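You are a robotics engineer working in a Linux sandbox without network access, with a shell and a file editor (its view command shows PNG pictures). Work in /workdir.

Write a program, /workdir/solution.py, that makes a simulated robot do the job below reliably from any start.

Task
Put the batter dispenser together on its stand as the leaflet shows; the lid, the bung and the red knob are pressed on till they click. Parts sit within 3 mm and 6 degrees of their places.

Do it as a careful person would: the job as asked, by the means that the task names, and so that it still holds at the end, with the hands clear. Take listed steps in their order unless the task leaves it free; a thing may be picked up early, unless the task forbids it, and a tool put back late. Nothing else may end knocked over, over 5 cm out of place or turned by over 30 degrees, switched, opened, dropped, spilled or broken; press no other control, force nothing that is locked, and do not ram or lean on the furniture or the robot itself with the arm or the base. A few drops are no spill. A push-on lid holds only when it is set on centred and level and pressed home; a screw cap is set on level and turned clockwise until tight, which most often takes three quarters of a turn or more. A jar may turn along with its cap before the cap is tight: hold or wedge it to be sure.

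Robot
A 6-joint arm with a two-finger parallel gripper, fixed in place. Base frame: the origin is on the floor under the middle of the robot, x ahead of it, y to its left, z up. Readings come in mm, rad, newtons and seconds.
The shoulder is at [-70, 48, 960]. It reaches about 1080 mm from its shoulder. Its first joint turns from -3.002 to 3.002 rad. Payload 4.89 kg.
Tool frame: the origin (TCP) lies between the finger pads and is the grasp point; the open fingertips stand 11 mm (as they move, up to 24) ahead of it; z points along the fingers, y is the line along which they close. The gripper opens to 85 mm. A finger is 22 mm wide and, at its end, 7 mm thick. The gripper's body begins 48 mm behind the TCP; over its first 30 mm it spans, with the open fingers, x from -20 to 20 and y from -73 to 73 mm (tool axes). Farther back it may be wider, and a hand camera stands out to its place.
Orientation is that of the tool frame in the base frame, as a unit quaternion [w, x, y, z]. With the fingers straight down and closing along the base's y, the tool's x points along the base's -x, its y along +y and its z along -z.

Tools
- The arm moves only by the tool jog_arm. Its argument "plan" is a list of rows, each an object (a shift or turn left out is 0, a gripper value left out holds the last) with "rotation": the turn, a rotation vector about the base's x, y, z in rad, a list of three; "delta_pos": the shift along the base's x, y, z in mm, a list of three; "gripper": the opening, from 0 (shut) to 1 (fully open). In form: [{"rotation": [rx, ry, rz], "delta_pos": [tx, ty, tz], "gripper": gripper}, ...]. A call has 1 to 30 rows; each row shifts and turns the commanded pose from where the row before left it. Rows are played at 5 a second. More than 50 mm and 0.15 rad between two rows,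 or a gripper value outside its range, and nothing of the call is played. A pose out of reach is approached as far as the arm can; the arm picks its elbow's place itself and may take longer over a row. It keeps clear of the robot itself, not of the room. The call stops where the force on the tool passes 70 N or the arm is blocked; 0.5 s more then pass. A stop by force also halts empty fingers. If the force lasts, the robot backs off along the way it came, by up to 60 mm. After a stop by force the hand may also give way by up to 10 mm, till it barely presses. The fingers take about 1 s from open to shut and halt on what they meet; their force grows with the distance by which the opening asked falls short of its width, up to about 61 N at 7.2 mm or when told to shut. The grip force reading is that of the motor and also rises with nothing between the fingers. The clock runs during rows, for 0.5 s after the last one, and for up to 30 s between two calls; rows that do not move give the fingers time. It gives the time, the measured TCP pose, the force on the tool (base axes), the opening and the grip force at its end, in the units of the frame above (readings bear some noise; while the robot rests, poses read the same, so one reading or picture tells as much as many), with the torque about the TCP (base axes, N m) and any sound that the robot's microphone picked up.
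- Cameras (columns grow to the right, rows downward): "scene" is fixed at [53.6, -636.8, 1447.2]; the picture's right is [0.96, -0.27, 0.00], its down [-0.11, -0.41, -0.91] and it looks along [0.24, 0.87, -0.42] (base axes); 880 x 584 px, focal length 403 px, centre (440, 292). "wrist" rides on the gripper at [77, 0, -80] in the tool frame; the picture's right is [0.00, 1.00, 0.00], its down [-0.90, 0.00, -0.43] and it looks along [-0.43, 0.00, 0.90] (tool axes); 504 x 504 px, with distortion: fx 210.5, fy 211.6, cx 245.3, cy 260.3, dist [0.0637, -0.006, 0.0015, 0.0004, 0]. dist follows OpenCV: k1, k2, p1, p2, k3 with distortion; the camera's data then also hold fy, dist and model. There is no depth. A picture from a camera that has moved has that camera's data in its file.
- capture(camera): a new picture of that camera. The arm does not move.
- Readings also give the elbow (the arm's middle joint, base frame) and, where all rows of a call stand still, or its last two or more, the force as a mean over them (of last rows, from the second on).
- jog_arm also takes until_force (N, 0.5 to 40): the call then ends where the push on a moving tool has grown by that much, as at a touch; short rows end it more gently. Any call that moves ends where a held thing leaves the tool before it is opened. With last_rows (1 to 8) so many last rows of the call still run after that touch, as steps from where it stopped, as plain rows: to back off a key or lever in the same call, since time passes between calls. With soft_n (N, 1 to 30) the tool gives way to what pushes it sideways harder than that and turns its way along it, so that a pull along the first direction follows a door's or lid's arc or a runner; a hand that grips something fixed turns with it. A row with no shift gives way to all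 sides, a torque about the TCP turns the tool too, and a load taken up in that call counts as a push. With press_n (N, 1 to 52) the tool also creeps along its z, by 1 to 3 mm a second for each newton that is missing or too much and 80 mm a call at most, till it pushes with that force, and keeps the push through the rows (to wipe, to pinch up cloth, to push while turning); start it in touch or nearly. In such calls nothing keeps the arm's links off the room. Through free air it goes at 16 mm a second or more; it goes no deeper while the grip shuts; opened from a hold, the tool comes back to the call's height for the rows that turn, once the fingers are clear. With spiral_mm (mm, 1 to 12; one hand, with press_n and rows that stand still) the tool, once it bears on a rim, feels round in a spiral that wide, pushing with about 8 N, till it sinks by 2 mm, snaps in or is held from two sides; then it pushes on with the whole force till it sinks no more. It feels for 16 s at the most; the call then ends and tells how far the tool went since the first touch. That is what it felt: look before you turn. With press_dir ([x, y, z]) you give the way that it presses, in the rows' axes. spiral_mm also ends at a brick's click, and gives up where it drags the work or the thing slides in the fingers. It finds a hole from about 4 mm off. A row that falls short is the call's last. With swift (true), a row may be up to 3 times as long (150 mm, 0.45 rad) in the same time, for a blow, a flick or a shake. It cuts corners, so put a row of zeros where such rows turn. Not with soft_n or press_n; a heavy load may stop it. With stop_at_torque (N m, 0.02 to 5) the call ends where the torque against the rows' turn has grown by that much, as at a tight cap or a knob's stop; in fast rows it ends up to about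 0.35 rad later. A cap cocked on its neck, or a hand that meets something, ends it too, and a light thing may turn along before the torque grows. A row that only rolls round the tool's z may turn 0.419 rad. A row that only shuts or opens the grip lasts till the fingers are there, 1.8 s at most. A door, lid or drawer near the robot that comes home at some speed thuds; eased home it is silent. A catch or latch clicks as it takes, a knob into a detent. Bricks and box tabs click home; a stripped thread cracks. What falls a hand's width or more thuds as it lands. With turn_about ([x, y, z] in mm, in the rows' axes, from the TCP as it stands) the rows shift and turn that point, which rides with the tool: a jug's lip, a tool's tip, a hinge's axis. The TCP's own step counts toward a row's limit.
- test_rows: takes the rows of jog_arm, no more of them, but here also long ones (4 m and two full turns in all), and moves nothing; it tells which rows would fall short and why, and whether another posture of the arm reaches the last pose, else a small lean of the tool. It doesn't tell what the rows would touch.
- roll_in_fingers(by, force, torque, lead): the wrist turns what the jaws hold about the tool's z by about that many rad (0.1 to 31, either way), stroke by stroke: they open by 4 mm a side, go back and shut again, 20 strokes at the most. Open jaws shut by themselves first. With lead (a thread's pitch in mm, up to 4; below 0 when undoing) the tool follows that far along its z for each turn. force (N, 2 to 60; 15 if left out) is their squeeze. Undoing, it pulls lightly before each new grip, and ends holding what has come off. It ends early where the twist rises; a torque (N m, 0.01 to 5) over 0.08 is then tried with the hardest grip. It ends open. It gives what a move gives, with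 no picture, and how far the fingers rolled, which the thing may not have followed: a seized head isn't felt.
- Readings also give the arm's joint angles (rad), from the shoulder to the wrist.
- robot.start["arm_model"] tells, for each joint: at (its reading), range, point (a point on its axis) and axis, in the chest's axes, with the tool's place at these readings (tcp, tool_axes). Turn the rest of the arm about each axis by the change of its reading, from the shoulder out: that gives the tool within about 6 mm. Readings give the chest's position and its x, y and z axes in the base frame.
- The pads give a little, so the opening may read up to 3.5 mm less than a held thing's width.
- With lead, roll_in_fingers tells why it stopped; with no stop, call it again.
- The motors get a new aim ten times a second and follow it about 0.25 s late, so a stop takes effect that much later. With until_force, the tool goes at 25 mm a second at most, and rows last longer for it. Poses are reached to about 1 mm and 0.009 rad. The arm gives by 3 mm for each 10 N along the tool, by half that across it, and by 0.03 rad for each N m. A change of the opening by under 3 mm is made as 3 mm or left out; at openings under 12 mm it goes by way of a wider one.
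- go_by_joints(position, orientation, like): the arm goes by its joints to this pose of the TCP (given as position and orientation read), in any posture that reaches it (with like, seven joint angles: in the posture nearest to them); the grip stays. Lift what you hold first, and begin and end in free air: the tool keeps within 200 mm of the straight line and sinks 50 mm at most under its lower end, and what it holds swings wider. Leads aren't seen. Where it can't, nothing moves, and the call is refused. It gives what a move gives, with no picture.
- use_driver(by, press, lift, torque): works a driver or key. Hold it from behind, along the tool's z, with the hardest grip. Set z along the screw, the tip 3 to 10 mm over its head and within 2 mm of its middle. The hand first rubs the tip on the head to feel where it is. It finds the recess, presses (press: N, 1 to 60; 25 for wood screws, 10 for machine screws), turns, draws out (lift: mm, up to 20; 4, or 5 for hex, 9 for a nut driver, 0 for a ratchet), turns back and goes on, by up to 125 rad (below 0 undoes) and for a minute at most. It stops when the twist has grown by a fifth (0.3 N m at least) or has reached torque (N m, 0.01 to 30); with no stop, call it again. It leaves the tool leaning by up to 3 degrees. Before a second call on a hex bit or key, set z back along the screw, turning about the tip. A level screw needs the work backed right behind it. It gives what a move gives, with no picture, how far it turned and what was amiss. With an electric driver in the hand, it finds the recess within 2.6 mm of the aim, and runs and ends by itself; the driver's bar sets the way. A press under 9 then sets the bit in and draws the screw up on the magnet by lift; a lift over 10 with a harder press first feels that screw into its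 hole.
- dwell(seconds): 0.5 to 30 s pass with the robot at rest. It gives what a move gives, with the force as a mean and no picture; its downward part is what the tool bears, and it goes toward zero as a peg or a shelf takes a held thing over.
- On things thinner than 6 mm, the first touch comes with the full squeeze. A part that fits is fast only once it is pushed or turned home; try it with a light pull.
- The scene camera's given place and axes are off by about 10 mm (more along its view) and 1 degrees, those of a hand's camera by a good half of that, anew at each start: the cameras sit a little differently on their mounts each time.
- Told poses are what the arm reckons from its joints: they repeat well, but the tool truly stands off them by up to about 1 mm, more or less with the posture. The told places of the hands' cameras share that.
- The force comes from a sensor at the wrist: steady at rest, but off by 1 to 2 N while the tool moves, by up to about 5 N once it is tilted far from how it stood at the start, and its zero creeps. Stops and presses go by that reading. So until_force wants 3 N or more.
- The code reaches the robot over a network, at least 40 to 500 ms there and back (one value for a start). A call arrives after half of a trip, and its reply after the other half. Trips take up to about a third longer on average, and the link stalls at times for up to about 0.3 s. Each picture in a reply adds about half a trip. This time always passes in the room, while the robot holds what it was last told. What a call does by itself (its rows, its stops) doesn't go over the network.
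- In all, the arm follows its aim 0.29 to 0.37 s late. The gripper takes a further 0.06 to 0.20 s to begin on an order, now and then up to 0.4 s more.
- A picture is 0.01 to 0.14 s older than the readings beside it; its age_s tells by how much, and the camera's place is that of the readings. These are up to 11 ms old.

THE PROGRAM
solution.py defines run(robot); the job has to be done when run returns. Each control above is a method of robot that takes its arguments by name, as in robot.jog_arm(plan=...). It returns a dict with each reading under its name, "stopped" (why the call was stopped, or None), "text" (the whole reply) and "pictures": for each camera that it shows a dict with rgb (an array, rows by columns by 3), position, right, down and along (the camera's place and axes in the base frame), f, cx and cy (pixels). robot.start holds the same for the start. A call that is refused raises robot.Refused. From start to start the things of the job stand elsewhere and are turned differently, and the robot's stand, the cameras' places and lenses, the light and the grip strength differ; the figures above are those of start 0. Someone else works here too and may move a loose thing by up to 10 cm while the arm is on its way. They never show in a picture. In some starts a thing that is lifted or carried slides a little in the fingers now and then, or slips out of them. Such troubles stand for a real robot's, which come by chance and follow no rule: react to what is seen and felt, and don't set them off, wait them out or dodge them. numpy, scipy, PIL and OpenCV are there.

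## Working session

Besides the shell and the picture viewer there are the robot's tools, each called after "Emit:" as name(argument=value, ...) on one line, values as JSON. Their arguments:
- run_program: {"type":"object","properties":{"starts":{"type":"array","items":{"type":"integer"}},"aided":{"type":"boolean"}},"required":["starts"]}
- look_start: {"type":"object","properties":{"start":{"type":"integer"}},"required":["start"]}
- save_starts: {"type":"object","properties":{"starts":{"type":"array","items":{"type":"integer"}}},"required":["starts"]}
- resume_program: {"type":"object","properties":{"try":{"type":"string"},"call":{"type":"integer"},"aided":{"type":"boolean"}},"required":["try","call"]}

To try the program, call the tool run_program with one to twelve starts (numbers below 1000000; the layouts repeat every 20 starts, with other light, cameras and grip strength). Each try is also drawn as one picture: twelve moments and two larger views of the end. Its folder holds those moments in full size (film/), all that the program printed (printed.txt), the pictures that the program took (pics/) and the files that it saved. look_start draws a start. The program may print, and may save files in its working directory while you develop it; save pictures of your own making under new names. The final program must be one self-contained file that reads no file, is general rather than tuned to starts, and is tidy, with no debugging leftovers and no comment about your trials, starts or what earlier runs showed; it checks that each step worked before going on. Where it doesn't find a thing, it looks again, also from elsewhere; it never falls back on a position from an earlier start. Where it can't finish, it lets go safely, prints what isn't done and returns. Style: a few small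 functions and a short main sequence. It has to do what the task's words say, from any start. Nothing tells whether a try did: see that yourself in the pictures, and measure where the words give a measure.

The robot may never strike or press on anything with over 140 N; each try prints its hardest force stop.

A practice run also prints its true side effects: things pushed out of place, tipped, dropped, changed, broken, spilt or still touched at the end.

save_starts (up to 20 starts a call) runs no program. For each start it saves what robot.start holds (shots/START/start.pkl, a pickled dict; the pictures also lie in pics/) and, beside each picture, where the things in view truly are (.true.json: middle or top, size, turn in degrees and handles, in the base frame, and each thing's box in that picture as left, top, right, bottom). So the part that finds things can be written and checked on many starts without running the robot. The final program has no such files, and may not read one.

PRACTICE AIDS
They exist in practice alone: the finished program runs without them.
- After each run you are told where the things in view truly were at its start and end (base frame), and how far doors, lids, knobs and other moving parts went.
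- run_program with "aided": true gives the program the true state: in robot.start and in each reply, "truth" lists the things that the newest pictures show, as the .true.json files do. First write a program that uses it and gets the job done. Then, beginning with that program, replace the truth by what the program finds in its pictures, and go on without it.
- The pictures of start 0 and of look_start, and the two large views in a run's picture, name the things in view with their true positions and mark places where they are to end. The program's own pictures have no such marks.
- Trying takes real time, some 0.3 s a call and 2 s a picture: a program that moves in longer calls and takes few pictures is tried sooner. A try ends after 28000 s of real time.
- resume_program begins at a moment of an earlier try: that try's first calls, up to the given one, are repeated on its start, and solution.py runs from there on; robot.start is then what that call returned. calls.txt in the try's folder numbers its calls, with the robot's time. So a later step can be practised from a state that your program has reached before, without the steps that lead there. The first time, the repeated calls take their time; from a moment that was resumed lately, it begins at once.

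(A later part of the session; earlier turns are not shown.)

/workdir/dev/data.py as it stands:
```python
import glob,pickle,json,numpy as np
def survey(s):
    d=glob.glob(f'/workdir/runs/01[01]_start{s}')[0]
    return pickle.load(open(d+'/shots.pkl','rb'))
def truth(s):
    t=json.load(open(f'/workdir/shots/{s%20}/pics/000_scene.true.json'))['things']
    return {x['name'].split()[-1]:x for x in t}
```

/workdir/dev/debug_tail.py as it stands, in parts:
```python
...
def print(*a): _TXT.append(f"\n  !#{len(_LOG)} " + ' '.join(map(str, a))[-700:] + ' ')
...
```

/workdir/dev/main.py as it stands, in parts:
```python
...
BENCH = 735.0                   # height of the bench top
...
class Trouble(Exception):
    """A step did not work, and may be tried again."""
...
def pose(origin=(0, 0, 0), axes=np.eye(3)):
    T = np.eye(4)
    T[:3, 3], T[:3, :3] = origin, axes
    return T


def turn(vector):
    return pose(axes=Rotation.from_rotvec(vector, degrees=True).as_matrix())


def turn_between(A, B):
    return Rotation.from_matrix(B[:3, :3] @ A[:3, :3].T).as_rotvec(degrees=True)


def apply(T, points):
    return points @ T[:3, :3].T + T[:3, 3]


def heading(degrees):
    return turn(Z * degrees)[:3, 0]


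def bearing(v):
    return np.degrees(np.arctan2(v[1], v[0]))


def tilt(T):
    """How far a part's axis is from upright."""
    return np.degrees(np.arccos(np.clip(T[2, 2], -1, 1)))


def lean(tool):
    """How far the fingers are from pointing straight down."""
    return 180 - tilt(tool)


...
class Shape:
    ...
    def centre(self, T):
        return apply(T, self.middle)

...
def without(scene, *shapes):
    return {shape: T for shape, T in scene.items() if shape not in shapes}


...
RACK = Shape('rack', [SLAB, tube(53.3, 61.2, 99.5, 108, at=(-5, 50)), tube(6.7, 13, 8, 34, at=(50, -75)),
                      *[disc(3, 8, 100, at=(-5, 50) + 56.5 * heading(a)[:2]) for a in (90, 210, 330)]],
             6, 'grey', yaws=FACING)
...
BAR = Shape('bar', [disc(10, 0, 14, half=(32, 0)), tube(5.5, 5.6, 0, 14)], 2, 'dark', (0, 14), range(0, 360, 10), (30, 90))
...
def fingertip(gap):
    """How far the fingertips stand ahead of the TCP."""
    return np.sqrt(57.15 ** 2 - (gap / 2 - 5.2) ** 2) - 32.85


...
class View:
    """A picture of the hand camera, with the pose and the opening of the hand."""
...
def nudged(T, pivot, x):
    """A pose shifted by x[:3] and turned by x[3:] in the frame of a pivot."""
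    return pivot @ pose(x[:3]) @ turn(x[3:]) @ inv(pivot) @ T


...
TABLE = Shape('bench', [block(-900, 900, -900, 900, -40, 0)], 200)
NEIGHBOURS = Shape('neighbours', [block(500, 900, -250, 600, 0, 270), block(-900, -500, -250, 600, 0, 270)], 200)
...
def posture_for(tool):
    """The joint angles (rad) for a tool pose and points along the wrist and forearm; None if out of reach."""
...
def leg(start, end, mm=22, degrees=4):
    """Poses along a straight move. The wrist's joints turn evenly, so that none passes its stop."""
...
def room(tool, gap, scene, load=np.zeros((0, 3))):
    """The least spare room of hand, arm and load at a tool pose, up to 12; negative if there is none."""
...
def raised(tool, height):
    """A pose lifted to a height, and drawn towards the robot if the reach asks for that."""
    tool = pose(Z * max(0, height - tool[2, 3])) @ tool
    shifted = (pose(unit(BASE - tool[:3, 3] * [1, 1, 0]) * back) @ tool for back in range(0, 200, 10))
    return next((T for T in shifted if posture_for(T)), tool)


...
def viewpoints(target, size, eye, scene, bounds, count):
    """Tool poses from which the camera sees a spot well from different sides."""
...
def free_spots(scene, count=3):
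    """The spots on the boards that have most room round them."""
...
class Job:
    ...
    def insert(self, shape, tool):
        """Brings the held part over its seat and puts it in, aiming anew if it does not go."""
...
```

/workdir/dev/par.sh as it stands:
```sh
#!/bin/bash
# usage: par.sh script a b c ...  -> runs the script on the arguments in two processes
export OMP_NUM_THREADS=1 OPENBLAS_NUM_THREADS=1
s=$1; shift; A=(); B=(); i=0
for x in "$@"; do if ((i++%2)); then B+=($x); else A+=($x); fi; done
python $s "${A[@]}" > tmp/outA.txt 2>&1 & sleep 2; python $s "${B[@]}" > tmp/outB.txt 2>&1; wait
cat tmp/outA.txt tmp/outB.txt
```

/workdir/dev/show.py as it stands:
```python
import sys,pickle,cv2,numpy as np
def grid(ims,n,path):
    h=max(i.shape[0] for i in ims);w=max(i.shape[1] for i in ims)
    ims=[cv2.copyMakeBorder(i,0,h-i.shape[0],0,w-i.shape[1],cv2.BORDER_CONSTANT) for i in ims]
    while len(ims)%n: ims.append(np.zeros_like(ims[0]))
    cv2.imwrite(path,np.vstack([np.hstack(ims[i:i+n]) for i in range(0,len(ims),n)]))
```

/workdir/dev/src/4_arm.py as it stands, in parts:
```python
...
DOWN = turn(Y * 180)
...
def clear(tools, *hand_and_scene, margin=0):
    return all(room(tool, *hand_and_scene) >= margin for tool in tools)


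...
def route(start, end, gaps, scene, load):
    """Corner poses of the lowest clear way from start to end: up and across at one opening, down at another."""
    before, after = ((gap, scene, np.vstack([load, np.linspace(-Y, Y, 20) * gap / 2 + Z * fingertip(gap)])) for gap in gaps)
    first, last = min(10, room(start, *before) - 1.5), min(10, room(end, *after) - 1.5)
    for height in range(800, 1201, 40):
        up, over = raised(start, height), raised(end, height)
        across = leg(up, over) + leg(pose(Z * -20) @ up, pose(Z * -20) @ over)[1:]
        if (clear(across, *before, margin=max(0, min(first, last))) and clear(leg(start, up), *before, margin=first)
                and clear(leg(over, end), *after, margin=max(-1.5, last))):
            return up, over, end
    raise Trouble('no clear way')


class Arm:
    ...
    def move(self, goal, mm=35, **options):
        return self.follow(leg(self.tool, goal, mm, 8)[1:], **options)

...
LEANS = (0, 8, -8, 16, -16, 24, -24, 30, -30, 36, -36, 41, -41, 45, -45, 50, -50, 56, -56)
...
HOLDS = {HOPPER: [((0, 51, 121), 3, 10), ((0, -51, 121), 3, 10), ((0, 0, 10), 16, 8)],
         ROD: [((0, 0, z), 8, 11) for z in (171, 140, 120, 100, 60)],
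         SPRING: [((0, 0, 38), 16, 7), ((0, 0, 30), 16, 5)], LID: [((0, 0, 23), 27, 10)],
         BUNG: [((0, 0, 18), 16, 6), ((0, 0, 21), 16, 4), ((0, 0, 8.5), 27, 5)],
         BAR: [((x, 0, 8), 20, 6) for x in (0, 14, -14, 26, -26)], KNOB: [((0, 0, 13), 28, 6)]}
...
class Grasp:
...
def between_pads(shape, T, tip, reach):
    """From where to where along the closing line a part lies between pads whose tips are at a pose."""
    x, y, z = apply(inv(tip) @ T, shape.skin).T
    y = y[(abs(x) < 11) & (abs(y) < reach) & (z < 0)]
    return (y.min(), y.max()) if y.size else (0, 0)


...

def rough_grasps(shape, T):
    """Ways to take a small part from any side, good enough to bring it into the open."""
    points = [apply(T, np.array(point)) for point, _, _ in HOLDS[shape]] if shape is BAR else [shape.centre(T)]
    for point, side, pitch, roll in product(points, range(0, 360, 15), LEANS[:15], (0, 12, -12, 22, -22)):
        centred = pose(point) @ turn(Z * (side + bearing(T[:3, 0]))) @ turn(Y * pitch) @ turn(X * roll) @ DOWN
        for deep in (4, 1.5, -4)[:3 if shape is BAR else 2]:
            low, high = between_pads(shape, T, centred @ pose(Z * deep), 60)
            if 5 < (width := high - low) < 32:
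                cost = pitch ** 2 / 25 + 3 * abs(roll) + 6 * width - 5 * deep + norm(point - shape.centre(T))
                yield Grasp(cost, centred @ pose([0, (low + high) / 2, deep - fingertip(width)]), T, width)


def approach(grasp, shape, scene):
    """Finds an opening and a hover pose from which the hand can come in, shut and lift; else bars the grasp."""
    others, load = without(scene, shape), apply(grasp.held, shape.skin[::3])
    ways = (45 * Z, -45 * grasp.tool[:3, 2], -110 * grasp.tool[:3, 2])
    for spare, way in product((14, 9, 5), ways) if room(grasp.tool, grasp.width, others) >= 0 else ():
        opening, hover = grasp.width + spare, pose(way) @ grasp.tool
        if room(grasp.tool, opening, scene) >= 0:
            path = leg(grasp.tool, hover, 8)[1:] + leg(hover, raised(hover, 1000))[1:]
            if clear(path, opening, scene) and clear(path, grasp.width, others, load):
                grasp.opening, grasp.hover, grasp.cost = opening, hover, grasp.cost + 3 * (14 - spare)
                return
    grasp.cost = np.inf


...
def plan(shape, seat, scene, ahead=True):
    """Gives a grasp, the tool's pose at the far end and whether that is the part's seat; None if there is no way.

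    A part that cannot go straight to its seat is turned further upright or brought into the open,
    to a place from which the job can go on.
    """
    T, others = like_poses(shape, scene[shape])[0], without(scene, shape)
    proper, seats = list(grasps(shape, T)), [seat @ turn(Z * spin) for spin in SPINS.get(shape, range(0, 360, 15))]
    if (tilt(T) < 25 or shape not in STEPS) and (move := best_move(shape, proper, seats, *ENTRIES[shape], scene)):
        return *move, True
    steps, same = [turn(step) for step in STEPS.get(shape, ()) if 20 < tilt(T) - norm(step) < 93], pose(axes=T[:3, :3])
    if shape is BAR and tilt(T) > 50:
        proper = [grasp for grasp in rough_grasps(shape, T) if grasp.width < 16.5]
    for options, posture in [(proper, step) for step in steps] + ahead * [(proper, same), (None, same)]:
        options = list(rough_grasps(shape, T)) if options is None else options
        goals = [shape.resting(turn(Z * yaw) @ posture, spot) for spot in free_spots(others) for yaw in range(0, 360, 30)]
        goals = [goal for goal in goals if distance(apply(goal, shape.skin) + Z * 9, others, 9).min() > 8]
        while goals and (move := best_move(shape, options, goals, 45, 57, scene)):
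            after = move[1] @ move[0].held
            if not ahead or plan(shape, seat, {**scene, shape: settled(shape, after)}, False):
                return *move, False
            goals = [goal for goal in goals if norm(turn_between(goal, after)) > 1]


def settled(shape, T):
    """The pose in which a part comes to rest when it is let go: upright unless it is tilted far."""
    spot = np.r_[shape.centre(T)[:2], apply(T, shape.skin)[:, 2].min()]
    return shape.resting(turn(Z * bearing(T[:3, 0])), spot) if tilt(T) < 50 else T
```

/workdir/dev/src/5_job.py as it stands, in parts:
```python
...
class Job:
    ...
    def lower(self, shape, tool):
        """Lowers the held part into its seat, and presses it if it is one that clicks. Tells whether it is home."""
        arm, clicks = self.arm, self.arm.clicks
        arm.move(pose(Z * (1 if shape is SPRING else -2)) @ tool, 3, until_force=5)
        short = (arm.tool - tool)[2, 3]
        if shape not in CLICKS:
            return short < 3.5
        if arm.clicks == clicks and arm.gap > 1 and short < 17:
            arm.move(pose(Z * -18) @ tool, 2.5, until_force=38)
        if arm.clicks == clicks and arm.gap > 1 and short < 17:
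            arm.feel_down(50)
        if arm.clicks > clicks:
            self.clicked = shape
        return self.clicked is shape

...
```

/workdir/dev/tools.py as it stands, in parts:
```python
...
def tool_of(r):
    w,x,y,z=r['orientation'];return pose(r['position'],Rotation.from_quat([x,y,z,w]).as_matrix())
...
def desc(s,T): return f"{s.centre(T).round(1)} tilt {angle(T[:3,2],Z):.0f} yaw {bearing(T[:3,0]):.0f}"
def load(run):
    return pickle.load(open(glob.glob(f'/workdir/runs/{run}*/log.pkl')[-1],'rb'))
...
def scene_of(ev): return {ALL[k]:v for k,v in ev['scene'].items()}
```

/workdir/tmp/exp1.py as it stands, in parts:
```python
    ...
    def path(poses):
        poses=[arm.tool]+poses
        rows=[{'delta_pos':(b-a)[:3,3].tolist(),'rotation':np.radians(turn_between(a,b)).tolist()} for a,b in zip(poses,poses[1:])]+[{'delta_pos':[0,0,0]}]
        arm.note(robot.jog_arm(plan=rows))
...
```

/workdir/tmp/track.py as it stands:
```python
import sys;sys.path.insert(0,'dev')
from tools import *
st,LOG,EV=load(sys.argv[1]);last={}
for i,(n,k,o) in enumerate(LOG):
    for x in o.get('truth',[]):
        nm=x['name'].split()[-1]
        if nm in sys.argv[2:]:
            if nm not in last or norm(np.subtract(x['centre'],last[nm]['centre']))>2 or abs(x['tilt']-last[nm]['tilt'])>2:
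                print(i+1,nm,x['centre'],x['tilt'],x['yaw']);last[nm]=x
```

```bash
cd /workdir && cat dev/debug_tail.py dev/drops.py dev/tools.py tmp/l.py tmp/plan.py tmp/drop.py; ls runs | tail -12
```

```text
# ======== development only ========
import pickle as _pk, time as _time, traceback as _tb
_LOG, _EV, _TXT, _print, _M = [], [], [], print, []
def print(*a): _TXT.append(f"\n  !#{len(_LOG)} " + ' '.join(map(str, a))[-700:] + ' ')
def _say(t): _TXT.append(t + ' ')
class _Rec:
    def __init__(s, r): s.r, s.start, s.Refused, s.t, s.truth = r, r.start, r.Refused, 0, {}
    def __getattr__(s, n):
        def call(**k):
            o = getattr(s.r, n)(**k); _LOG.append((n, k, {a: b for a, b in o.items() if a != 'text'})); s.t = o.get('time', s.t)
            if o.get('heard'): _say(f"<{o['heard']}>")
            if 'press_n' in k: _say(f"<spiral #{len(_LOG)}>")
            if o.get('stopped') and 'until_force' not in k: _say(f"<#{len(_LOG)} {o['stopped'][:50]}>")
            if 'truth' in o: s.truth = {x['name'].split()[-1]: x for x in o['truth'] if 'crank' not in x['name']}
            return o
        return call
def _err(job, sh):
    t, T = job.arm.robot.truth.get(sh.name), job.scene.get(sh)
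    if T is None: return 'none'
    return f"t{tilt(T):.0f}" + (f"/{t['tilt']} e{norm(sh.centre(T) - t['centre']):.1f}" if t else '')
def _wrap(name):
    f = getattr(Job, name)
    def g(self, *a, **k):
        n0 = len(_LOG); sh = a[0] if a and isinstance(a[0], Shape) else self.part; _M.clear()
        if name == 'assemble': _say(f"\n{sh.name}#{n0}:")
        if name == 'pick': _say(f"P({tilt(a[1].part):.0f} L{lean(a[1].tool):.0f} w{a[1].width:.0f}+{a[1].opening - a[1].width:.0f})")
        if name == 'set_down': _say(f"D({tilt(a[0] @ self.held):.0f} L{lean(a[0]):.0f})")
        if name == 'review': _say('review')
        try: r = f(self, *a, **k)
        finally:
            _EV.append(dict(name=name, shape=sh and sh.name, n0=n0, n1=len(_LOG), mount=self.arm.mount, held=self.held, gripped=self.gripped, part=self.part and self.part.name, tool=self.arm.tool,
                            scene={s.name: T for s, T in self.scene.items()}, bounds={s.name: T for s, T in self.bounds.items()}, area=np.packbits(self.area), done=[s.name for s in self.done]))
        best = max([m for n, m in _M if sh and n == sh.name] + [0])
        if name == 'locate': _say(f"loc({_err(self, sh)} m{best})")
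        if name == 'spot' and (not r or best < 33): _say(f"spot({sh.name} m{best})")
        if name == 'inspect': _say(f"insp({'ok' if r else 'BAD'} {_err(self, sh)} m{best} {(inv(self.seat(sh)) @ sh.centre(self.scene[sh]).tolist().__add__([1]))[:3].__sub__(sh.middle).round(1)}" + (f" y{bearing((inv(self.seat(sh)) @ self.scene[sh])[:3, 0]):.0f})" if sh in SPINS else ')'))
        if name == 'check_hold':
            d = sh.centre(self.held) - sh.centre(self.gripped); t = self.arm.robot.truth.get(sh.name)
            e = norm(sh.centre(self.arm.tool @ self.held) - t['centre']) if t else 0
            _say(f"h{best}" + (f"(slid {norm(d):.1f} e{e:.1f})" if norm(d) > 1.5 or e > 1.5 else ''))
        if name == 'lower': _say(f"low({'' if r else 'NO '}{self.arm.tool[2, 3] - a[1][2, 3]:.1f})")
        return r
    setattr(Job, name, g)
def _merit(name):
    f = globals()[name]
    def g(*a, **k):
        n = len(_M); r = f(*a, **k); del _M[n:]; _M.append((a[0].name, round(r[1] * 100))); return r
    globals()[name] = g
for _n in ('fit_edges', 'fit', 'refit', 'search'): _merit(_n)
for _n in ('locate', 'inspect', 'spot', 'calibrate', 'check_hold', 'pick', 'insert', 'lower', 'set_down', 'review', 'assemble'): _wrap(_n)
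_run = run
def run(robot):
    rec = _Rec(robot)
    try: _run(rec)
    except Exception: print(_tb.format_exc())
    _pk.dump((robot.start, _LOG, _EV), open('log.pkl', 'wb'))
    _say(f't={rec.t} cpu={_time.process_time():.0f}')
    open('dbg.txt', 'w').write(''.join(_TXT) + '\n'); _print(_TXT[-2].strip()[-200:])

# ---- practice: let parts fall on purpose
_init = Job.__init__
def _i(self, robot):
    _init(self, robot); rng = np.random.default_rng(int(robot.start['pictures']['wrist']['rgb'].sum()))
    pending = {s for s in ORDER if rng.random() < _DROP.get(s.name, 0)}; follow = self.arm.follow; arm = self.arm
    def f(poses, **o):
        far = norm((poses[-1] - arm.tool)[:3, 3])
        if self.part in pending and far > 40 and rng.random() < (0.4 if not o else 0.8):
            pending.discard(self.part); k = min(int(rng.integers(1, len(poses) + 1)), 26); ps = poses[:k + 2]
            rows = [{'delta_pos': (b - a)[:3, 3].tolist(), 'rotation': np.radians(turn_between(a, b)).tolist()} for a, b in zip([arm.tool, *ps], ps)]
            rows[max(0, len(rows) - 3)]['gripper'] = min(1, (arm.gap + 20) / 85)
            robot.jog_arm(plan=rows + [{'delta_pos': [0, 0, 0]}] * 2); arm.set_gap(0); arm.stopped = 'INDUCED'
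            _say(f"<drop at {(inv(self.scene[STAND]) @ arm.tool)[:3, 3].round()}>")
            return False
        return follow(poses, **o)
    arm.follow = f
Job.__init__ = _i
import sys,os,time,pickle;sys.path.insert(0,'/workdir/dev')
os.system('cat /workdir/dev/src/*.py > /workdir/dev/main.py')
import main
from main import *
from data import *
from show import grid
cv2.setNumThreads(1)
def angle(a,b): return np.degrees(np.arccos(np.clip(unit(a)@unit(b),-1,1)))
ALL=dict(stand=STAND,rack=RACK,board=BOARD,leaflet=LEAFLET,hopper=HOPPER,rod=ROD,spring=SPRING,lid=LID,bung=BUNG,bar=BAR,knob=KNOB)
def tool_of(r):
    w,x,y,z=r['orientation'];return pose(r['position'],Rotation.from_quat([x,y,z,w]).as_matrix())
def mount_of(m): return pose(m[:3],Rotation.from_rotvec(m[3:]).as_matrix())
def views_of(sh,m): return [View(c['pictures']['wrist'],tool_of(r),r['finger_gap'],m) for n,r,c in sh]
def overlay(v,scene,centre=None,half=None,k=1,only=None):
    im=v.lens['rgb'][:,:,::-1].copy();o=np.zeros(2)
    if centre is not None:
        o=np.round(v.project(np.array(centre)[None])[0])-half
        im=cv2.warpAffine(im,np.array([[k,0,-o[0]*k],[0,k,-o[1]*k]],float),(int(2*half*k),)*2,flags=cv2.INTER_CUBIC)
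    elif k!=1: im=cv2.warpAffine(im,np.array([[k,0,0],[0,k,0]],float),(int(504*k),)*2,flags=cv2.INTER_CUBIC)
    for s,T in scene.items():
        if only and s not in only: continue
        for u in (v.outline(s,T,scene)[1]-o)*k: cv2.circle(im,tuple(np.round(u*8).astype(int).tolist()),6,(0,255,0),-1,cv2.LINE_AA,3)
    return im
def desc(s,T): return f"{s.centre(T).round(1)} tilt {angle(T[:3,2],Z):.0f} yaw {bearing(T[:3,0]):.0f}"
def load(run):
    return pickle.load(open(glob.glob(f'/workdir/runs/{run}*/log.pkl')[-1],'rb'))
def log_views(LOG,n0,n1,mount):
    out=[];r=None
    for i,(n,k,o) in enumerate(LOG[:n1]):
        if 'position' in o: r=o
        if n=='capture' and i>=n0: out.append(View(o['pictures']['wrist'],tool_of(r),r['finger_gap'],mount))
    return out
def scene_of(ev): return {ALL[k]:v for k,v in ev['scene'].items()}
import sys;sys.path.insert(0,'dev')
from tools import *
st,LOG,EV=load(sys.argv[1])
for i in range(int(sys.argv[2]),int(sys.argv[3])+1):
    n,k,o=LOG[i-1]
    if 'position' in o: print(i,len(k.get('plan',[])),o['position'],f"lean {lean(tool_of(o)):.0f} yaw {bearing(tool_of(o)[:3,0]):.0f}",o['wrist_force'],o['ft_torque'],o['finger_gap'],str(o['stopped'] or '')[:60],o.get('heard') or '')
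    else: print(i,n)
import sys;sys.path.insert(0,'dev')
from tools import *
SEAT={HOPPER:(0,-12,66),ROD:(0,-12,67),SPRING:(0,-12,151),LID:(0,-12,189),BUNG:(34,-12,196),BAR:(0,-12,222),KNOB:(0,-12,236)}
rng=np.random.default_rng(0)
def scene_for(s):
    sc,m,a=pickle.load(open(f'tmp/scene{20+s}.pkl','rb'));sc={ALL[k]:v for k,v in sc.items()};t=truth(s)
    sc[TABLE]=pose([*sc[STAND][:2,3],735]);sc[NEIGHBOURS]=pose(sc[STAND][:3,3])@turn(Z*bearing((sc[BOARD]-sc[RACK])[:3,3]))
    for sh in ORDER:
        x=t[sh.name];T=sc[sh]
        if sh in(BUNG,KNOB) or x['tilt']<1: R=turn(Z*x['yaw'])@turn(Y*x['tilt'])
        else: R=pose(axes=T[:3,:3])
        if sh is BAR and x['tilt']>20: R=turn(Z*x['yaw'])@turn(X*x['tilt']*(1 if s!=8 else SG))
        sc[sh]=pose(np.array(x['centre'])-sh.centre(R),R[:3,:3])
        low=apply(sc[sh],sh.skin)[:,2].min()
        if low<735: sc[sh][2,3]+=735-low
    return sc
SG=1
def run_through(sh,sc):
    out=''
    for k in range(5):
        seat=sc[STAND]@pose(SEAT[sh]);t0=time.time();mv=plan(sh,seat,sc)
        if not mv: return out+f' NONE({time.time()-t0:.0f}s)'
        g,tool,final=mv;P=tool@g.held
        if not final or g.cost>12 or time.time()-t0>4: out+=f" [{tilt(g.part):.0f}>{tilt(P):.0f} L{lean(g.tool):.0f}/{lean(tool):.0f} w{g.width:.0f}+{g.opening-g.width:.0f} c{g.cost:.0f}{' F' if final else ''} {time.time()-t0:.0f}s]"
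        sc[sh]=P if final else settled(sh,P)
        if final: return out
    return out+' LOOP'
if __name__=='__main__':
  for s in map(int,sys.argv[1:]):
    sc=scene_for(s);line=f'{s}'
    for sh in ORDER:
        o=run_through(sh,sc);sc[sh]=sc[STAND]@pose(SEAT[sh])
        if o: line+=f' {sh.name}{o}'
    print(line,flush=True)
import sys;sys.path.insert(0,'tmp')
from plan import *
POS={HOPPER:[Y*62.5],ROD:[Y*93.4],SPRING:[Y*90],BUNG:[Y*180,Y*111,Y*54],BAR:[X*90,X*180],KNOB:[Y*180,Y*137,Y*99,Y*78],LID:[Y*0]}
for name in sys.argv[1:]:
    sh=ALL[name];rng=np.random.default_rng(1);ok=0;fails=[];moves=[];tmax=0
    for k in range(16):
        s=k+2;sc=scene_for(s)
        for o in ORDER[:ORDER.index(sh)]: sc[o]=sc[STAND]@pose(SEAT[o])
        a=sh.centre(sc.pop(sh));b=sc[STAND][:3,3]
        while 1:
            p=a+(b-a)*rng.uniform(0,1)+rng.normal(0,50,3);p[2]=735;p[2]+=floor(p[None],sc)[0]
            R=turn(Z*rng.uniform(0,360))@turn(POS[sh][k%len(POS[sh])]);T=sh.resting(R,p)
            if distance(apply(T,sh.skin)+Z*1.5,sc,5).min()>0.5: break
        sc[sh]=T;t0=time.time();o=run_through(sh,sc);tmax=max(tmax,time.time()-t0)
        if 'NONE' in o or 'LOOP' in o: fails.append(f"{s}: st{(inv(sc[STAND])@T)[:2,3].round()} rk{(inv(sc[RACK])@T)[:2,3].round()} t{tilt(T):.0f} d{norm((p-BASE)[:2]):.0f}{o}")
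        else: ok+=1;moves.append(o.count('[')+(' F ' not in o))
    print(name,ok,'/16 moves',moves,f'tmax {tmax:.0f}',*fails,sep='\n   ' if fails else ' ',flush=True)
018_start42
018_start44
018_start45
019_start46
019_start51
019_start53
020_start48
020_start49
020_start50
021_start68
021_start69
021_start70
```

```bash
cd /workdir && for r in 68 70; do cat runs/021_start$r/dbg.txt; tail -25 runs/021_start$r/printed.txt | cut -c1-260; echo; done; ls runs/021_start70
```

```text
hopper#21: loc(t0/0 e0.9 m65) P(0 L0 w3+14) h67(slid 0.8 e1.6) h63 low(-0.4) insp(ok t0/0 e0.4 m72 [-0.4  0.5 -0.9]) 
rod#55: loc(t0/0 e0.6 m57) P(0 L0 w8+14) h76 h69 low(0.0) insp(ok t0/0 e1.4 m69 [-0.1 -0.4  0.6]) 
spring#88: loc(t0/0 e0.6 m81) P(0 L0 w16+14) h65(slid 2.7 e3.5) h64(slid 1.5 e2.2) <drop at [ -2. -10. 287.]> low(NO 80.3) 
  !#113 the spring slipped out insp(ok t1/1 e1.1 m56 [ 0.2 -0.7 -0. ]) 
lid#123: loc(t0/0 e1.3 m69) P(0 L0 w27+14) h59 <drop at [ -0. -11. 294.]> 
  !#144 the arm stopped on its way (INDUCED) review loc(t0/0 e0.8 m74) P(0 L0 w27+14) h58(slid 0.5 e1.5) h58 <snap> low(0.3) insp(ok t0/0 e0.5 m74 [-0.1 -0.3  0.1] y-0) 
bung#195: loc(t2/0 e0.7 m74) P(2 L1 w16+14) h67 <drop at [322. -80. 181.]> 
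  !#214 the arm stopped on its way (INDUCED) review loc(t111/111 e0.7 m76) P(111 L30 w27+14) h72 D(54 L27) h65(slid 0.8 e1.6) loc(t53/53 e1.3 m69) P(53 L24 w16+14) h61 D(1 L29) h54 loc(t2/0 e0.7 m72) P(2 L1 w16+14) h56 h64 <snap> low(-0.4) insp(ok t1/0 e0.8 m70 [0.  0.2 0. ]) 
bar#313: loc(t32/31 e0.6 m61) P(32 L0 w10+14) 
  !#337 the fingers missed the bar review 
  !#353 no clear way review 
  !#368 no clear way review 
  !#387 no clear way review 
  !#402 no clear way review 
  !#417 no clear way 
  !#418 the bar could not be put in 
  !#418 Not in place: bar, knob t=1014.5 cpu=115 
!#418 Not in place: bar, knob


hopper#21: loc(t0/0 e1.4 m66) P(0 L0 w3+14) h70 h71(slid 6.5 e1.9) low(-0.7) insp(ok t0/0 e1.2 m73 [-0.3  0.3 -0.7]) 
rod#53: loc(t0/0 e0.5 m57) P(0 L0 w8+14) h76 h71 low(0.3) insp(ok t0/0 e1.3 m61 [0.5 0.3 0.5]) 
spring#86: loc(t0/0 e0.7 m78) P(0 L0 w16+14) <drop at [188.  80.  99.]> 
  !#104 the spring slipped out review loc(t0/0 e0.8 m78) P(0 L0 w16+14) h64(slid 2.8 e2.8) h61(slid 2.8 e2.3) low(0.1) insp(ok t2/1 e1.0 m54 [-0.6 -1.2 -0.6]) 
lid#157: loc(t8/8 e1.3 m71) P(8 L2 w27+14) <drop at [347. -33.  88.]> 
  !#179 the lid slipped out review loc(t8/8 e1.1 m71) P(8 L2 w27+14) h63(slid 0.3 e1.7) h61 <snap> low(0.6) insp(ok t0/0 e0.8 m74 [0.1 0.2 0.3] y-0) 
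bung#233: loc(t1/0 e0.5 m64) P(1 L1 w16+14) <drop at [ 224. -130.   71.]> 
  !#251 the bung slipped out review loc(t2/0 e0.4 m64) P(2 L1 w16+14) h52 h35(slid 1.0 e3.3) <snap> low(-2.0) insp(ok t2/4 e0.4 m69 [-0.5 -0.2  1. ]) 
bar#299: loc(t1/0 e1.3 m84) P(1 L12 w24+14) 
  !#323 the fingers missed the bar review loc(t0/0 e1.2 m82) P(0 L12 w24+14) 
  !#359 the fingers missed the bar review loc(t0/0 e1.3 m81) P(0 L12 w22+14) 
  !#398 the fingers missed the bar review loc(t0/0 e1.0 m77) P(0 L12 w22+14) 
  !#429 the fingers missed the bar review loc(t1/0 e0.8 m78) P(1 L8 w26+14) h16 D(1 L8) 
  !#463 no clear way D(1 L8) 
  !#463 no clear way D(1 L8) 
  !#463 no clear way 
  !#463 Not in place: bar, knob t=1262.9 cpu=153 
!#463 Not in place: bar, knob

calls.txt
dbg.txt
film
film.png
log.pkl
pics
printed.txt
solution.py
```

```bash
cd /workdir && python tmp/l.py 021_start70 440 463; echo; python tmp/l.py 021_start68 330 372; python - <<'E'
import sys;sys.path.insert(0,'dev')
from tools import *
for run in ('021_start70','021_start68'):
    st,LOG,EV=load(run)
    print(run,[(i+1,o['stopped']) for i,(n,k,o) in enumerate(LOG) if o.get('stopped') and 'until_force' not in k])
E
```

```text
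440 capture
441 12 [698.9, 354.9, 1060.3] lean 0 yaw -161 [0.0, -0.3, 0.0] [0.06, -0.04, 0.0] 85.0  
442 capture
443 12 [731.7, 154.7, 1060.0] lean 0 yaw -107 [0.1, 0.3, 0.3] [-0.03, 0.0, 0.01] 85.0  
444 capture
445 25 [313.8, 867.7, 1040.1] lean 27 yaw -59 [0.4, -1.3, -0.5] [0.28, 0.05, -0.05] 85.0  
446 6 [314.5, 867.4, 879.7] lean 27 yaw -59 [0.6, -1.0, 0.0] [0.2, 0.09, 0.0] 85.0  
447 capture
448 3 [314.4, 867.3, 920.5] lean 27 yaw -59 [0.5, -1.2, -0.2] [0.23, 0.08, -0.03] 85.0  
449 22 [233.0, 887.6, 919.9] lean 28 yaw -149 [-0.2, -0.4, 1.6] [0.07, 0.04, 0.05] 85.0  
450 3 [232.4, 888.1, 879.9] lean 27 yaw -149 [-0.5, -0.7, 1.4] [0.1, -0.01, 0.06] 85.0  
451 capture
452 3 [232.3, 888.1, 919.7] lean 27 yaw -149 [-0.5, -0.1, 0.5] [0.05, -0.06, -0.01] 85.0  
453 20 [283.3, 870.8, 919.9] lean 3 yaw 101 [0.2, -0.3, 0.1] [0.06, 0.01, 0.01] 85.0  
454 4 [289.3, 891.2, 843.0] lean 3 yaw 101 [0.2, -1.0, 0.5] [0.18, 0.0, 0.02] 85.0  
455 capture
456 3 [282.9, 914.0, 824.0] lean 8 yaw 91 [0.2, -1.3, 0.3] [0.21, 0.0, 0.02] 85.0  
457 2 [283.0, 914.0, 824.0] lean 8 yaw 91 [0.3, -1.4, 0.0] [0.24, 0.02, 0.03] 39.8  
458 2 [282.3, 915.0, 823.7] lean 8 yaw 91 [0.3, -1.3, 0.4] [0.21, 0.02, 0.02] 39.8  
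459 capture
460 13 [282.4, 913.3, 779.4] lean 8 yaw 91 [0.2, -1.0, 0.3] [0.17, 0.01, 0.02] 39.8  
461 2 [282.6, 913.4, 780.0] lean 8 yaw 91 [0.5, -0.8, 2.0] [0.16, 0.03, 0.01] 19.9  
462 6 [282.2, 914.3, 823.2] lean 8 yaw 91 [0.1, -1.3, -0.8] [0.22, 0.01, -0.01] 19.9  
463 capture

330 2 [325.9, 602.0, 919.8] lean 0 yaw -135 [0.3, 0.3, 0.4] [-0.07, 0.02, -0.01] 24.8  
331 4 [325.6, 601.9, 821.2] lean 0 yaw -135 [0.0, 0.7, 0.8] [-0.14, -0.01, 0.0] 24.8  
332 2 [325.8, 602.1, 820.0] lean 0 yaw -135 [0.6, -0.2, 1.2] [-0.03, 0.08, 0.0] 24.8  
333 capture
334 13 [325.5, 602.1, 775.7] lean 0 yaw -135 [1.0, -0.5, 0.7] [0.05, 0.12, -0.01] 24.8  
335 2 [326.2, 602.5, 779.6] lean 0 yaw -135 [0.8, 0.3, 8.9] [-0.06, 0.17, -0.01] 0.0  
336 2 [326.2, 602.5, 779.5] lean 0 yaw -135 [0.9, -0.5, 0.9] [0.03, 0.12, -0.02] 24.8  
337 6 [325.3, 601.0, 816.6] lean 0 yaw -135 [1.0, -0.3, 0.1] [0.0, 0.12, -0.02] 24.8  
338 9 [219.4, 640.1, 1059.6] lean 0 yaw -104 [1.2, 0.2, 0.3] [-0.04, 0.15, -0.02] 24.8  
339 2 [219.6, 640.0, 1059.5] lean 0 yaw -104 [1.5, -0.1, 0.5] [0.0, 0.19, -0.02] 85.3  
340 capture
341 12 [358.4, 611.7, 1060.0] lean 0 yaw -46 [0.2, -0.9, 0.1] [0.07, 0.01, -0.02] 85.3  
342 capture
343 17 [419.2, 429.5, 1050.9] lean 28 yaw -130 [2.2, 0.9, 1.7] [-0.24, 0.33, 0.06] 85.3  
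344 capture
345 5 [471.2, 489.7, 1059.2] lean 0 yaw -130 [0.8, -0.6, 0.5] [0.06, 0.09, 0.0] 85.3  
346 capture
347 12 [609.3, 399.9, 1060.4] lean 0 yaw 146 [0.8, -0.2, 1.1] [-0.03, 0.1, -0.01] 85.3  
348 capture
349 12 [661.3, 218.7, 1060.6] lean 0 yaw -160 [0.6, -0.4, 0.1] [0.03, 0.07, 0.0] 85.3  
350 capture
351 25 [342.5, 619.4, 1000.2] lean 3 yaw 19 [0.6, -0.3, 0.6] [-0.01, 0.07, 0.0] 85.3  
352 5 [342.9, 620.3, 891.8] lean 3 yaw 19 [0.7, 0.4, 1.1] [-0.09, 0.08, -0.02] 85.3  
353 capture
354 12 [314.4, 663.6, 1059.2] lean 0 yaw -51 [0.9, -0.2, 0.4] [-0.01, 0.1, -0.01] 85.3  
355 capture
356 12 [457.4, 611.4, 1060.9] lean 0 yaw 7 [-0.5, 0.9, -0.3] [-0.17, -0.09, 0.0] 85.3  
357 capture
358 17 [505.7, 416.5, 1050.2] lean 28 yaw -74 [0.9, 0.7, 0.9] [-0.17, 0.14, 0.01] 85.3  
359 capture
360 5 [564.6, 470.5, 1059.4] lean 0 yaw -77 [0.3, -0.2, 0.9] [-0.01, 0.04, -0.02] 85.3  
361 capture
362 12 [698.4, 353.8, 1060.1] lean 0 yaw -161 [0.0, 0.7, 1.1] [-0.15, -0.01, -0.01] 85.3  
363 capture
364 12 [732.7, 154.2, 1060.8] lean 0 yaw -107 [-0.4, 0.5, -0.3] [-0.12, -0.06, -0.01] 85.3  
365 capture
366 19 [343.5, 621.1, 999.2] lean 4 yaw 19 [1.1, -0.8, 0.6] [0.08, 0.14, 0.0] 85.3  
367 5 [343.6, 620.5, 891.7] lean 4 yaw 19 [-0.3, -0.1, 0.8] [-0.04, -0.07, -0.01] 85.3  
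368 capture
369 29 [152.7, 755.0, 1059.1] lean 0 yaw -157 [0.7, 1.1, 0.1] [-0.2, 0.09, -0.02] 85.3  
370 capture
371 12 [315.1, 737.3, 1060.4] lean 0 yaw -99 [-0.3, 0.2, 0.3] [-0.08, -0.04, -0.01] 85.3  
372 capture
021_start70 []
021_start68 []
```

```bash
cd /workdir && python - <<'E'
import sys;sys.path.insert(0,'dev')
from tools import *
import collections
for run in ('021_start70','021_start68','021_start69'):
    st,LOG,EV=load(run)
    print(run,collections.Counter(str(o['stopped'])[:60] for n,k,o in LOG if o.get('stopped')).most_common(20))
st,LOG,EV=load('021_start70')
print([(i+1,o['stopped'],o['wrist_force']) for i,(n,k,o) in enumerate(LOG) if o.get('stopped')])
E
python tmp/l.py 021_start70 280 292; python tmp/l.py 021_start70 316 324
```

```text
021_start70 [('stopped in row 25: the force on the tool changed by as much ', 1), ('stopped in row 9: the force on the tool changed by as much a', 1), ('stopped in row 10: the force on the tool passed its limit at', 1)]
021_start68 [('stopped in row 8: the force on the tool changed by as much a', 2), ('stopped in row 25: the force on the tool changed by as much ', 1), ('stopped in row 7: the force on the tool changed by as much a', 1)]
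021_start69 [('stopped in row 22: the force on the tool changed by as much ', 1), ('stopped in row 25: the force on the tool changed by as much ', 1), ('stopped in row 9: the force on the tool changed by as much a', 1), ('stopped in row 10: the force on the tool changed by as much ', 1)]
[(219, "stopped in row 25: the force on the tool changed by as much as was asked; the commanded pose now lies on the row's line, as far along as the tool got", [0.7, 0.1, 0.5]), (288, "stopped in row 9: the force on the tool changed by as much as was asked; the commanded pose now lies on the row's line, as far along as the tool got", [0.5, -0.2, 1.8]), (289, 'stopped in row 10: the force on the tool passed its limit at 70 N (the readings are from after the stop); the commanded pose is now the measured one', [-0.9, -2.1, 3.8])]
280 2 [514.5, 379.3, 780.7] lean 2 yaw 71 [0.1, -0.5, 0.2] [0.1, 0.01, 0.01] 16.4  
281 6 [514.2, 379.5, 824.2] lean 2 yaw 71 [0.6, -0.3, -0.4] [0.07, 0.06, -0.01] 16.4  
282 capture
283 8 [514.5, 379.6, 1039.8] lean 2 yaw 71 [0.3, -0.1, -0.4] [0.03, 0.02, -0.01] 16.4  
284 14 [447.9, 594.2, 1039.7] lean 0 yaw 169 [0.7, -0.6, 0.4] [0.1, 0.06, 0.01] 16.4  
285 3 [448.0, 594.2, 989.3] lean 1 yaw 169 [0.4, -0.4, 0.4] [0.07, 0.05, 0.02] 16.4  
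286 capture
287 2 [446.5, 594.0, 990.6] lean 4 yaw 169 [0.6, -0.4, 0.4] [0.07, 0.08, 0.01] 16.4  
288 10 [446.5, 594.5, 971.8] lean 4 yaw 169 [0.5, -0.2, 1.8] [0.08, 0.02, 0.01] 16.4 stopped in row 9: the force on the tool changed by as much a 
289 10 [446.4, 594.6, 965.6] lean 4 yaw 169 [-0.9, -2.1, 3.8] [-0.09, 0.18, 0.06] 16.4 stopped in row 10: the force on the tool passed its limit at snap
290 2 [446.8, 595.4, 964.5] lean 5 yaw 169 [0.3, -0.2, 0.6] [0.04, 0.02, 0.02] 30.4  
291 3 [446.2, 594.8, 987.0] lean 5 yaw 169 [0.6, -0.1, -0.2] [0.03, 0.06, 0.0] 30.4  
292 2 [446.7, 595.2, 999.7] lean 5 yaw 169 [0.6, -0.5, -0.3] [0.09, 0.06, 0.0] 30.4  
316 4 [238.4, 873.3, 823.5] lean 12 yaw 131 [0.2, -0.4, 0.9] [0.09, 0.03, 0.02] 85.0  
317 2 [238.4, 873.3, 823.6] lean 12 yaw 131 [0.2, -0.4, 0.4] [0.08, 0.01, 0.03] 37.4  
318 2 [238.9, 873.9, 822.4] lean 12 yaw 131 [0.5, -0.1, 0.7] [0.02, 0.06, 0.03] 37.4  
319 capture
320 13 [239.1, 874.3, 778.5] lean 12 yaw 131 [0.3, -0.4, 0.4] [0.08, 0.05, 0.04] 37.4  
321 2 [238.9, 874.3, 780.0] lean 12 yaw 131 [0.0, -0.9, 3.5] [0.13, -0.03, 0.03] 0.0  
322 2 [238.9, 874.4, 778.2] lean 12 yaw 131 [0.2, -0.7, 0.7] [0.11, 0.02, 0.04] 37.8  
323 6 [239.0, 872.9, 822.3] lean 12 yaw 131 [0.6, -0.4, -0.1] [0.1, 0.05, 0.02] 37.8  
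324 4 [239.0, 872.7, 920.7] lean 12 yaw 131 [0.4, -0.2, -0.3] [0.08, 0.03, 0.02] 37.8  
```

```bash
cd /workdir && cat > tmp/r.py <<'E'
import sys;sys.path.insert(0,'dev')
from tools import *
B={'bench':TABLE,'neighbours':NEIGHBOURS}
def why(start,end,gaps,scene,load=np.zeros((0,3))):
    before, after = ((gap, scene, np.vstack([load, np.linspace(-Y, Y, 20) * gap / 2 + Z * fingertip(gap)])) for gap in gaps)
    print('first',room(start,*before),'last',room(end,*after))
    for height in range(800, 1201, 40):
        up, over = raised(start, height), raised(end, height)
        m=lambda ts,a: round(min(room(t,*a) for t in ts),1)
        print(height,up[:3,3].round(),over[:3,3].round(),'up',m(leg(start,up),before),'across',m(leg(up,over),before),m(leg(pose(Z*-20)@up,pose(Z*-20)@over),before),'down',m(leg(over,end),after))
if __name__=='__main__':
    st,LOG,EV=load('021_start68')
    ev=[e for e in EV if e['name']=='locate' and e['n1']==353][0]
    sc=scene_of(ev);bd={B[k]:v for k,v in ev['bounds'].items()}
    arm_eye=inv(tool_of(st))@View(st['pictures']['wrist'],tool_of(st),85,np.eye(4)).told
    T=sc[BAR];print(desc(BAR,T))
    top=max(45,apply(T,BAR.skin)[:,2].max()-BENCH)
    tools=viewpoints(BAR.centre(T),norm(BAR.half),arm_eye,without(sc,BAR),{**bd,TABLE:pose(Z*top)@bd[TABLE]},4)
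    for t in tools: print(t[:3,3].round(),lean(t).round(),np.degrees(posture_for(t)[0]).round())
    print(ev['tool'][:3,3], posture_for(ev['tool']) and np.degrees(posture_for(ev['tool'])[0]))
    why(ev['tool'],tools[1] if norm((tools[0]-ev['tool'])[:3,3])<10 else tools[-2],(85,85),{**sc,**bd})
    st,LOG,EV=load('021_start70')
    ev=[e for e in EV if e['name']=='set_down'][0]
    sc=scene_of(ev);bd={B[k]:v for k,v in ev['bounds'].items()}
    print(ev['tool'][:3,3],posture_for(ev['tool']) and np.degrees(posture_for(ev['tool'])[0]))
E
python tmp/r.py
```

```text
[358.  626.2 748.8] tilt 7 yaw 97
[343. 621. 891.] 3.0 [  55.   -3.   92. -145.]
[337. 570. 879.] 28.0 [ 48. -26.  80. -19.]
[335. 618. 844.] 28.0 [ 61. -21. 108.  38.]
[361. 623. 847.] 11.0 [ 57.   3. 100. 107.]
[342.9 620.3 891.8] [  54.79521276   -2.91575109   91.78861732 -144.60858443]
first 12 last 11.33
800 [343. 620. 892.] [337. 570. 879.] up 12 across -0.3 -2.2 down 11.3
840 [343. 620. 892.] [337. 570. 879.] up 12 across -0.3 -2.2 down 11.3
880 [343. 620. 892.] [337. 570. 880.] up 12 across -0.4 -1.7 down 11.3
920 [343. 620. 920.] [337. 570. 920.] up 12 across 12 0.8 down 8.4
960 [343. 620. 960.] [337. 570. 960.] up 12 across 12 12 down 8.4
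1000 [ 343.  620. 1000.] [ 337.  570. 1000.] up 12 across 12 12 down 8.4
1040 [ 343.  620. 1040.] [ 337.  570. 1040.] up 12 across 12 12 down 8.4
1080 [ 343.  620. 1080.] [ 337.  570. 1080.] up 12 across 12 12 down 8.4
1120 [ 343.  620. 1120.] [ 337.  570. 1120.] up 12 across 12 12 down 8.7
1160 [ 343.  620. 1160.] [ 337.  570. 1160.] up 12 across 12 12 down 8.6
1200 [ 343.  620. 1200.] [ 337.  570. 1200.] up 12 across 12 12 down 8.6
[282.2 914.3 823.2] [ 67.37620925  -7.63132674  87.01314982 156.51972143]
```

```bash
cd /workdir && cat > tmp/r2.py <<'E'
import sys;sys.path.insert(0,'tmp')
from r import *
st,LOG,EV=load('021_start70')
ev=[e for e in EV if e['name']=='set_down'][0]
sc=scene_of(ev);bd={B[k]:v for k,v in ev['bounds'].items()}
print(desc(BAR,ev['tool']@ev['held']), (inv(sc[RACK])@ev['tool'])[:3,3])
ld=apply(ev['held'],BAR.skin[::3])
end=pose(Z*45)@pose([*next(free_spots({**sc,**bd}))[:2],770],ev['tool'][:3,:3])
why(ev['tool'],end,(20,20),{**sc,**bd},ld)
E
python tmp/r2.py; python tmp/track.py 021_start70 bar | tail -12; ls runs/021_start70/pics | tail -3
```

```text
[282.9 919.3 793.4] tilt 1 yaw -104 [-95.62539334 111.64473761  88.26167039]
first 12 last 12
800 [282. 914. 823.] [637. 395. 815.] up 12 across -14.7 -17.0 down 12
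840 [282. 914. 840.] [637. 395. 840.] up 12 across -13.4 -14.7 down 12
880 [280. 905. 880.] [637. 395. 880.] up 9.0 across -12.0 -14.0 down 12
920 [280. 905. 920.] [637. 395. 920.] up 12 across -10.8 -10.7 down 12
960 [277. 895. 960.] [637. 395. 960.] up 10.2 across -1.2 -5.4 down 12
1000 [ 273.  875. 1000.] [ 637.  395. 1000.] up 6.7 across 3.0 -3.0 down 12
1040 [ 270.  866. 1040.] [ 637.  395. 1040.] up 6.8 across 12 2.3 down 12
1080 [ 266.  846. 1080.] [ 637.  395. 1080.] up 5.1 across 12 12 down 12
1120 [ 261.  827. 1120.] [ 637.  395. 1120.] up 4.4 across 12 12 down 12
1160 [ 256.  807. 1160.] [ 637.  395. 1160.] up 4.0 across 12 12 down 12
1200 [ 249.  778. 1200.] [ 637.  395. 1200.] up 4.0 across 12 12 down 12
1 bar [264.0, 897.0, 750.0] 0 -139.0
321 bar [272.0, 906.0, 750.0] 0 -135.0
357 bar [283.0, 908.0, 750.0] 0 -137.0
358 bar [275.0, 911.0, 750.0] 0 -130.0
396 bar [284.0, 912.0, 750.0] 0 -128.0
397 bar [281.0, 913.0, 750.0] 0 -121.0
427 bar [287.0, 917.0, 750.0] 0 -114.0
428 bar [283.0, 919.0, 750.0] 0 -104.0
462 bar [282.0, 919.0, 793.0] 1 -92.0
511_wrist.png
515_wrist.json
515_wrist.png
```

```bash
cd /workdir && cat tmp/k.py; grep -h "^knob" runs/01[89]*/dbg.txt runs/02*/dbg.txt | cut -c1-400; for r in runs/018* runs/019* runs/02*; do echo $r $(grep -c "^knob" $r/dbg.txt); done
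```

```text
import sys;sys.path.insert(0,'dev')
from tools import *
FULL=dict(knob='red rod knob',bung='filler bung',bar='lifting bar',lid='hopper lid',spring='valve spring',rod='valve rod',hopper='batter hopper')
def tr(LOG,n,name): return [x for i in range(n) for x in LOG[i][2].get('truth',[]) if x['name']==FULL[name]][-1]
if __name__=='__main__':
    st,LOG,EV=load(sys.argv[1]);ims=[];sh=ALL[sys.argv[2]];h=int(sys.argv[3])
    evs=[e for e in EV if e['name']=='locate' and e['shape']==sh.name and sh.name in e['scene']]
    for k in map(int,sys.argv[4:]):
        e=evs[k];T=e['scene'][sh.name];t=tr(LOG,e['n1'],sh.name);print(e['n1'],desc(sh,T),'true',t['centre'],t['tilt'],t['yaw'])
        V=log_views(LOG,e['n0'],e['n1'],e['mount'])[-4:]
        ims+=[cv2.resize(overlay(v,{sh:T},sh.centre(T),h,130/h),(260,260)) for v in V]+[np.zeros((260,260,3),'u1')]*(4-len(V))
    grid(ims,4,'tmp/o.png')
knob#276: loc(t1/0 e1.3 m72) P(1 L0 w28+14) h73 h75 <snap> low(0.5) insp(ok t1/0 e0.2 m83 [ 0.3 -0.4  0.1]) 
knob#349: loc(t53/0 e276.5 m52) P(53 L24 w28+14) <drop at [379. -30.  66.]> 
runs/018_start41 0
runs/018_start42 0
runs/018_start44 0
runs/018_start45 0
runs/019_start46 1
runs/019_start51 0
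runs/019_start53 0
runs/020_start48 0
runs/020_start49 0
runs/020_start50 0
runs/021_start68 0
runs/021_start69 1
runs/021_start70 0
```

```bash
cd /workdir && python - <<'E'
import re
p='dev/src/4_arm.py';s=open(p).read()
old=s[s.index("    first, last = min(10, room(start"):s.index("    raise Trouble('no clear way')")]
new='''    for wanted, height in product((10, 3, 0), range(800, 1201, 40)):
        first, last = min(wanted, room(start, *before) - 1.5), min(wanted, room(end, *after) - 1.5)
        up, over = raised(start, height), raised(end, height)
        across = leg(up, over) + leg(pose(Z * -20) @ up, pose(Z * -20) @ over)[1:]
        if (clear(across, *before, margin=max(0, min(first, last))) and clear(leg(start, up), *before, margin=first)
                and clear(leg(over, end), *after, margin=max(-1.5, last))):
            return up, over, end
'''
s=s.replace(old,new)
old=s[s.index("def rough_grasps"):s.index("def approach")]
new='''def squared(T, tool, pivot):
    """The bar's pose once the pads have turned it into line with them."""
    across = max([*T.T[1:3, :3], *-T.T[1:3, :3]], key=lambda face: face @ tool[:3, 1])
    return nudged(T, pivot, np.r_[0, 0, 0, Rotation.align_vectors(tool[:3, 1], across)[0].as_rotvec(degrees=True)])


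def rough_grasps(shape, T):
    """Ways to take a small part that are good enough to bring it into the open."""
    points = [apply(T, np.array(point)) for point, _, _ in HOLDS[shape]] if shape is BAR else [shape.centre(T)]
    sides = [side for side in range(0, 360, 15) if shape is not BAR or abs(heading(side)[1]) < 0.6]
    for point, side, pitch, roll in product(points, sides, LEANS[:15], (0, 12, -12, 22, -22)):
        centred = pose(point) @ turn(Z * (side + bearing(T[:3, 0]))) @ turn(Y * pitch) @ turn(X * roll) @ DOWN
        part = squared(T, centred, pose(point)) if shape is BAR else T
        low, high = between_pads(shape, T, centred @ pose(Z * 8), 60)
        for deep in (4, 1.5, -4):
            width = np.ptp(between_pads(shape, T, centred @ pose(Z * deep), 60))
            if max(5, high - low - 1.5) < width < 32 and (swing := norm(turn_between(T, part))) < 33:
                cost = pitch ** 2 / 25 + 3 * abs(roll) + 2 * swing + 4 * width - 5 * deep + norm(point - shape.centre(T))
                yield Grasp(cost, centred @ pose([0, (low + high) / 2, deep - fingertip(width)]), part, width)


'''
s=s.replace(old,new)
s=s.replace("if 20 < tilt(T) - norm(step) < 93], pose(axes=T[:3, :3])","if 20 < tilt(T) - norm(step) < 93], pose(axes=settled(shape, T)[:3, :3])")
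open(p,'w').write(s)
p='dev/src/5_job.py';s=open(p).read()
s=s.replace("arm.move(pose(Z * -18) @ tool, 2.5, until_force=38)","arm.move(pose(Z * -14) @ tool, 2, until_force=38)")
open(p,'w').write(s)
E
dev/par.sh tmp/plan.py 1 3 4 7 8 10 12 14 16 18 2>&1 | cut -c1-330
```

```text
1 bung [111>54 L30/27 w27+14 c48 0s] [54>0 L30/24 w16+14 c42 0s]
4 spring [90>0 L45/45 w16+14 c111 1s] bar [0>0 L45/45 w20+5 c159 1s]
8 bar [0>0 L8/8 w24+14 c155 3s]
12
16
3 bar [0>0 L16/16 w30+14 c195 7s]
7 knob [78>0 L38/42 w28+14 c76 0s]
10 bar [21>0 L27/16 w24+5 c251 4s] knob [180>99 L41/40 w28+14 c67 0s] [99>15 L41/43 w28+14 c67 0s]
14 bar [0>0 L16/16 w20+14 c36 F 2s]
18
```

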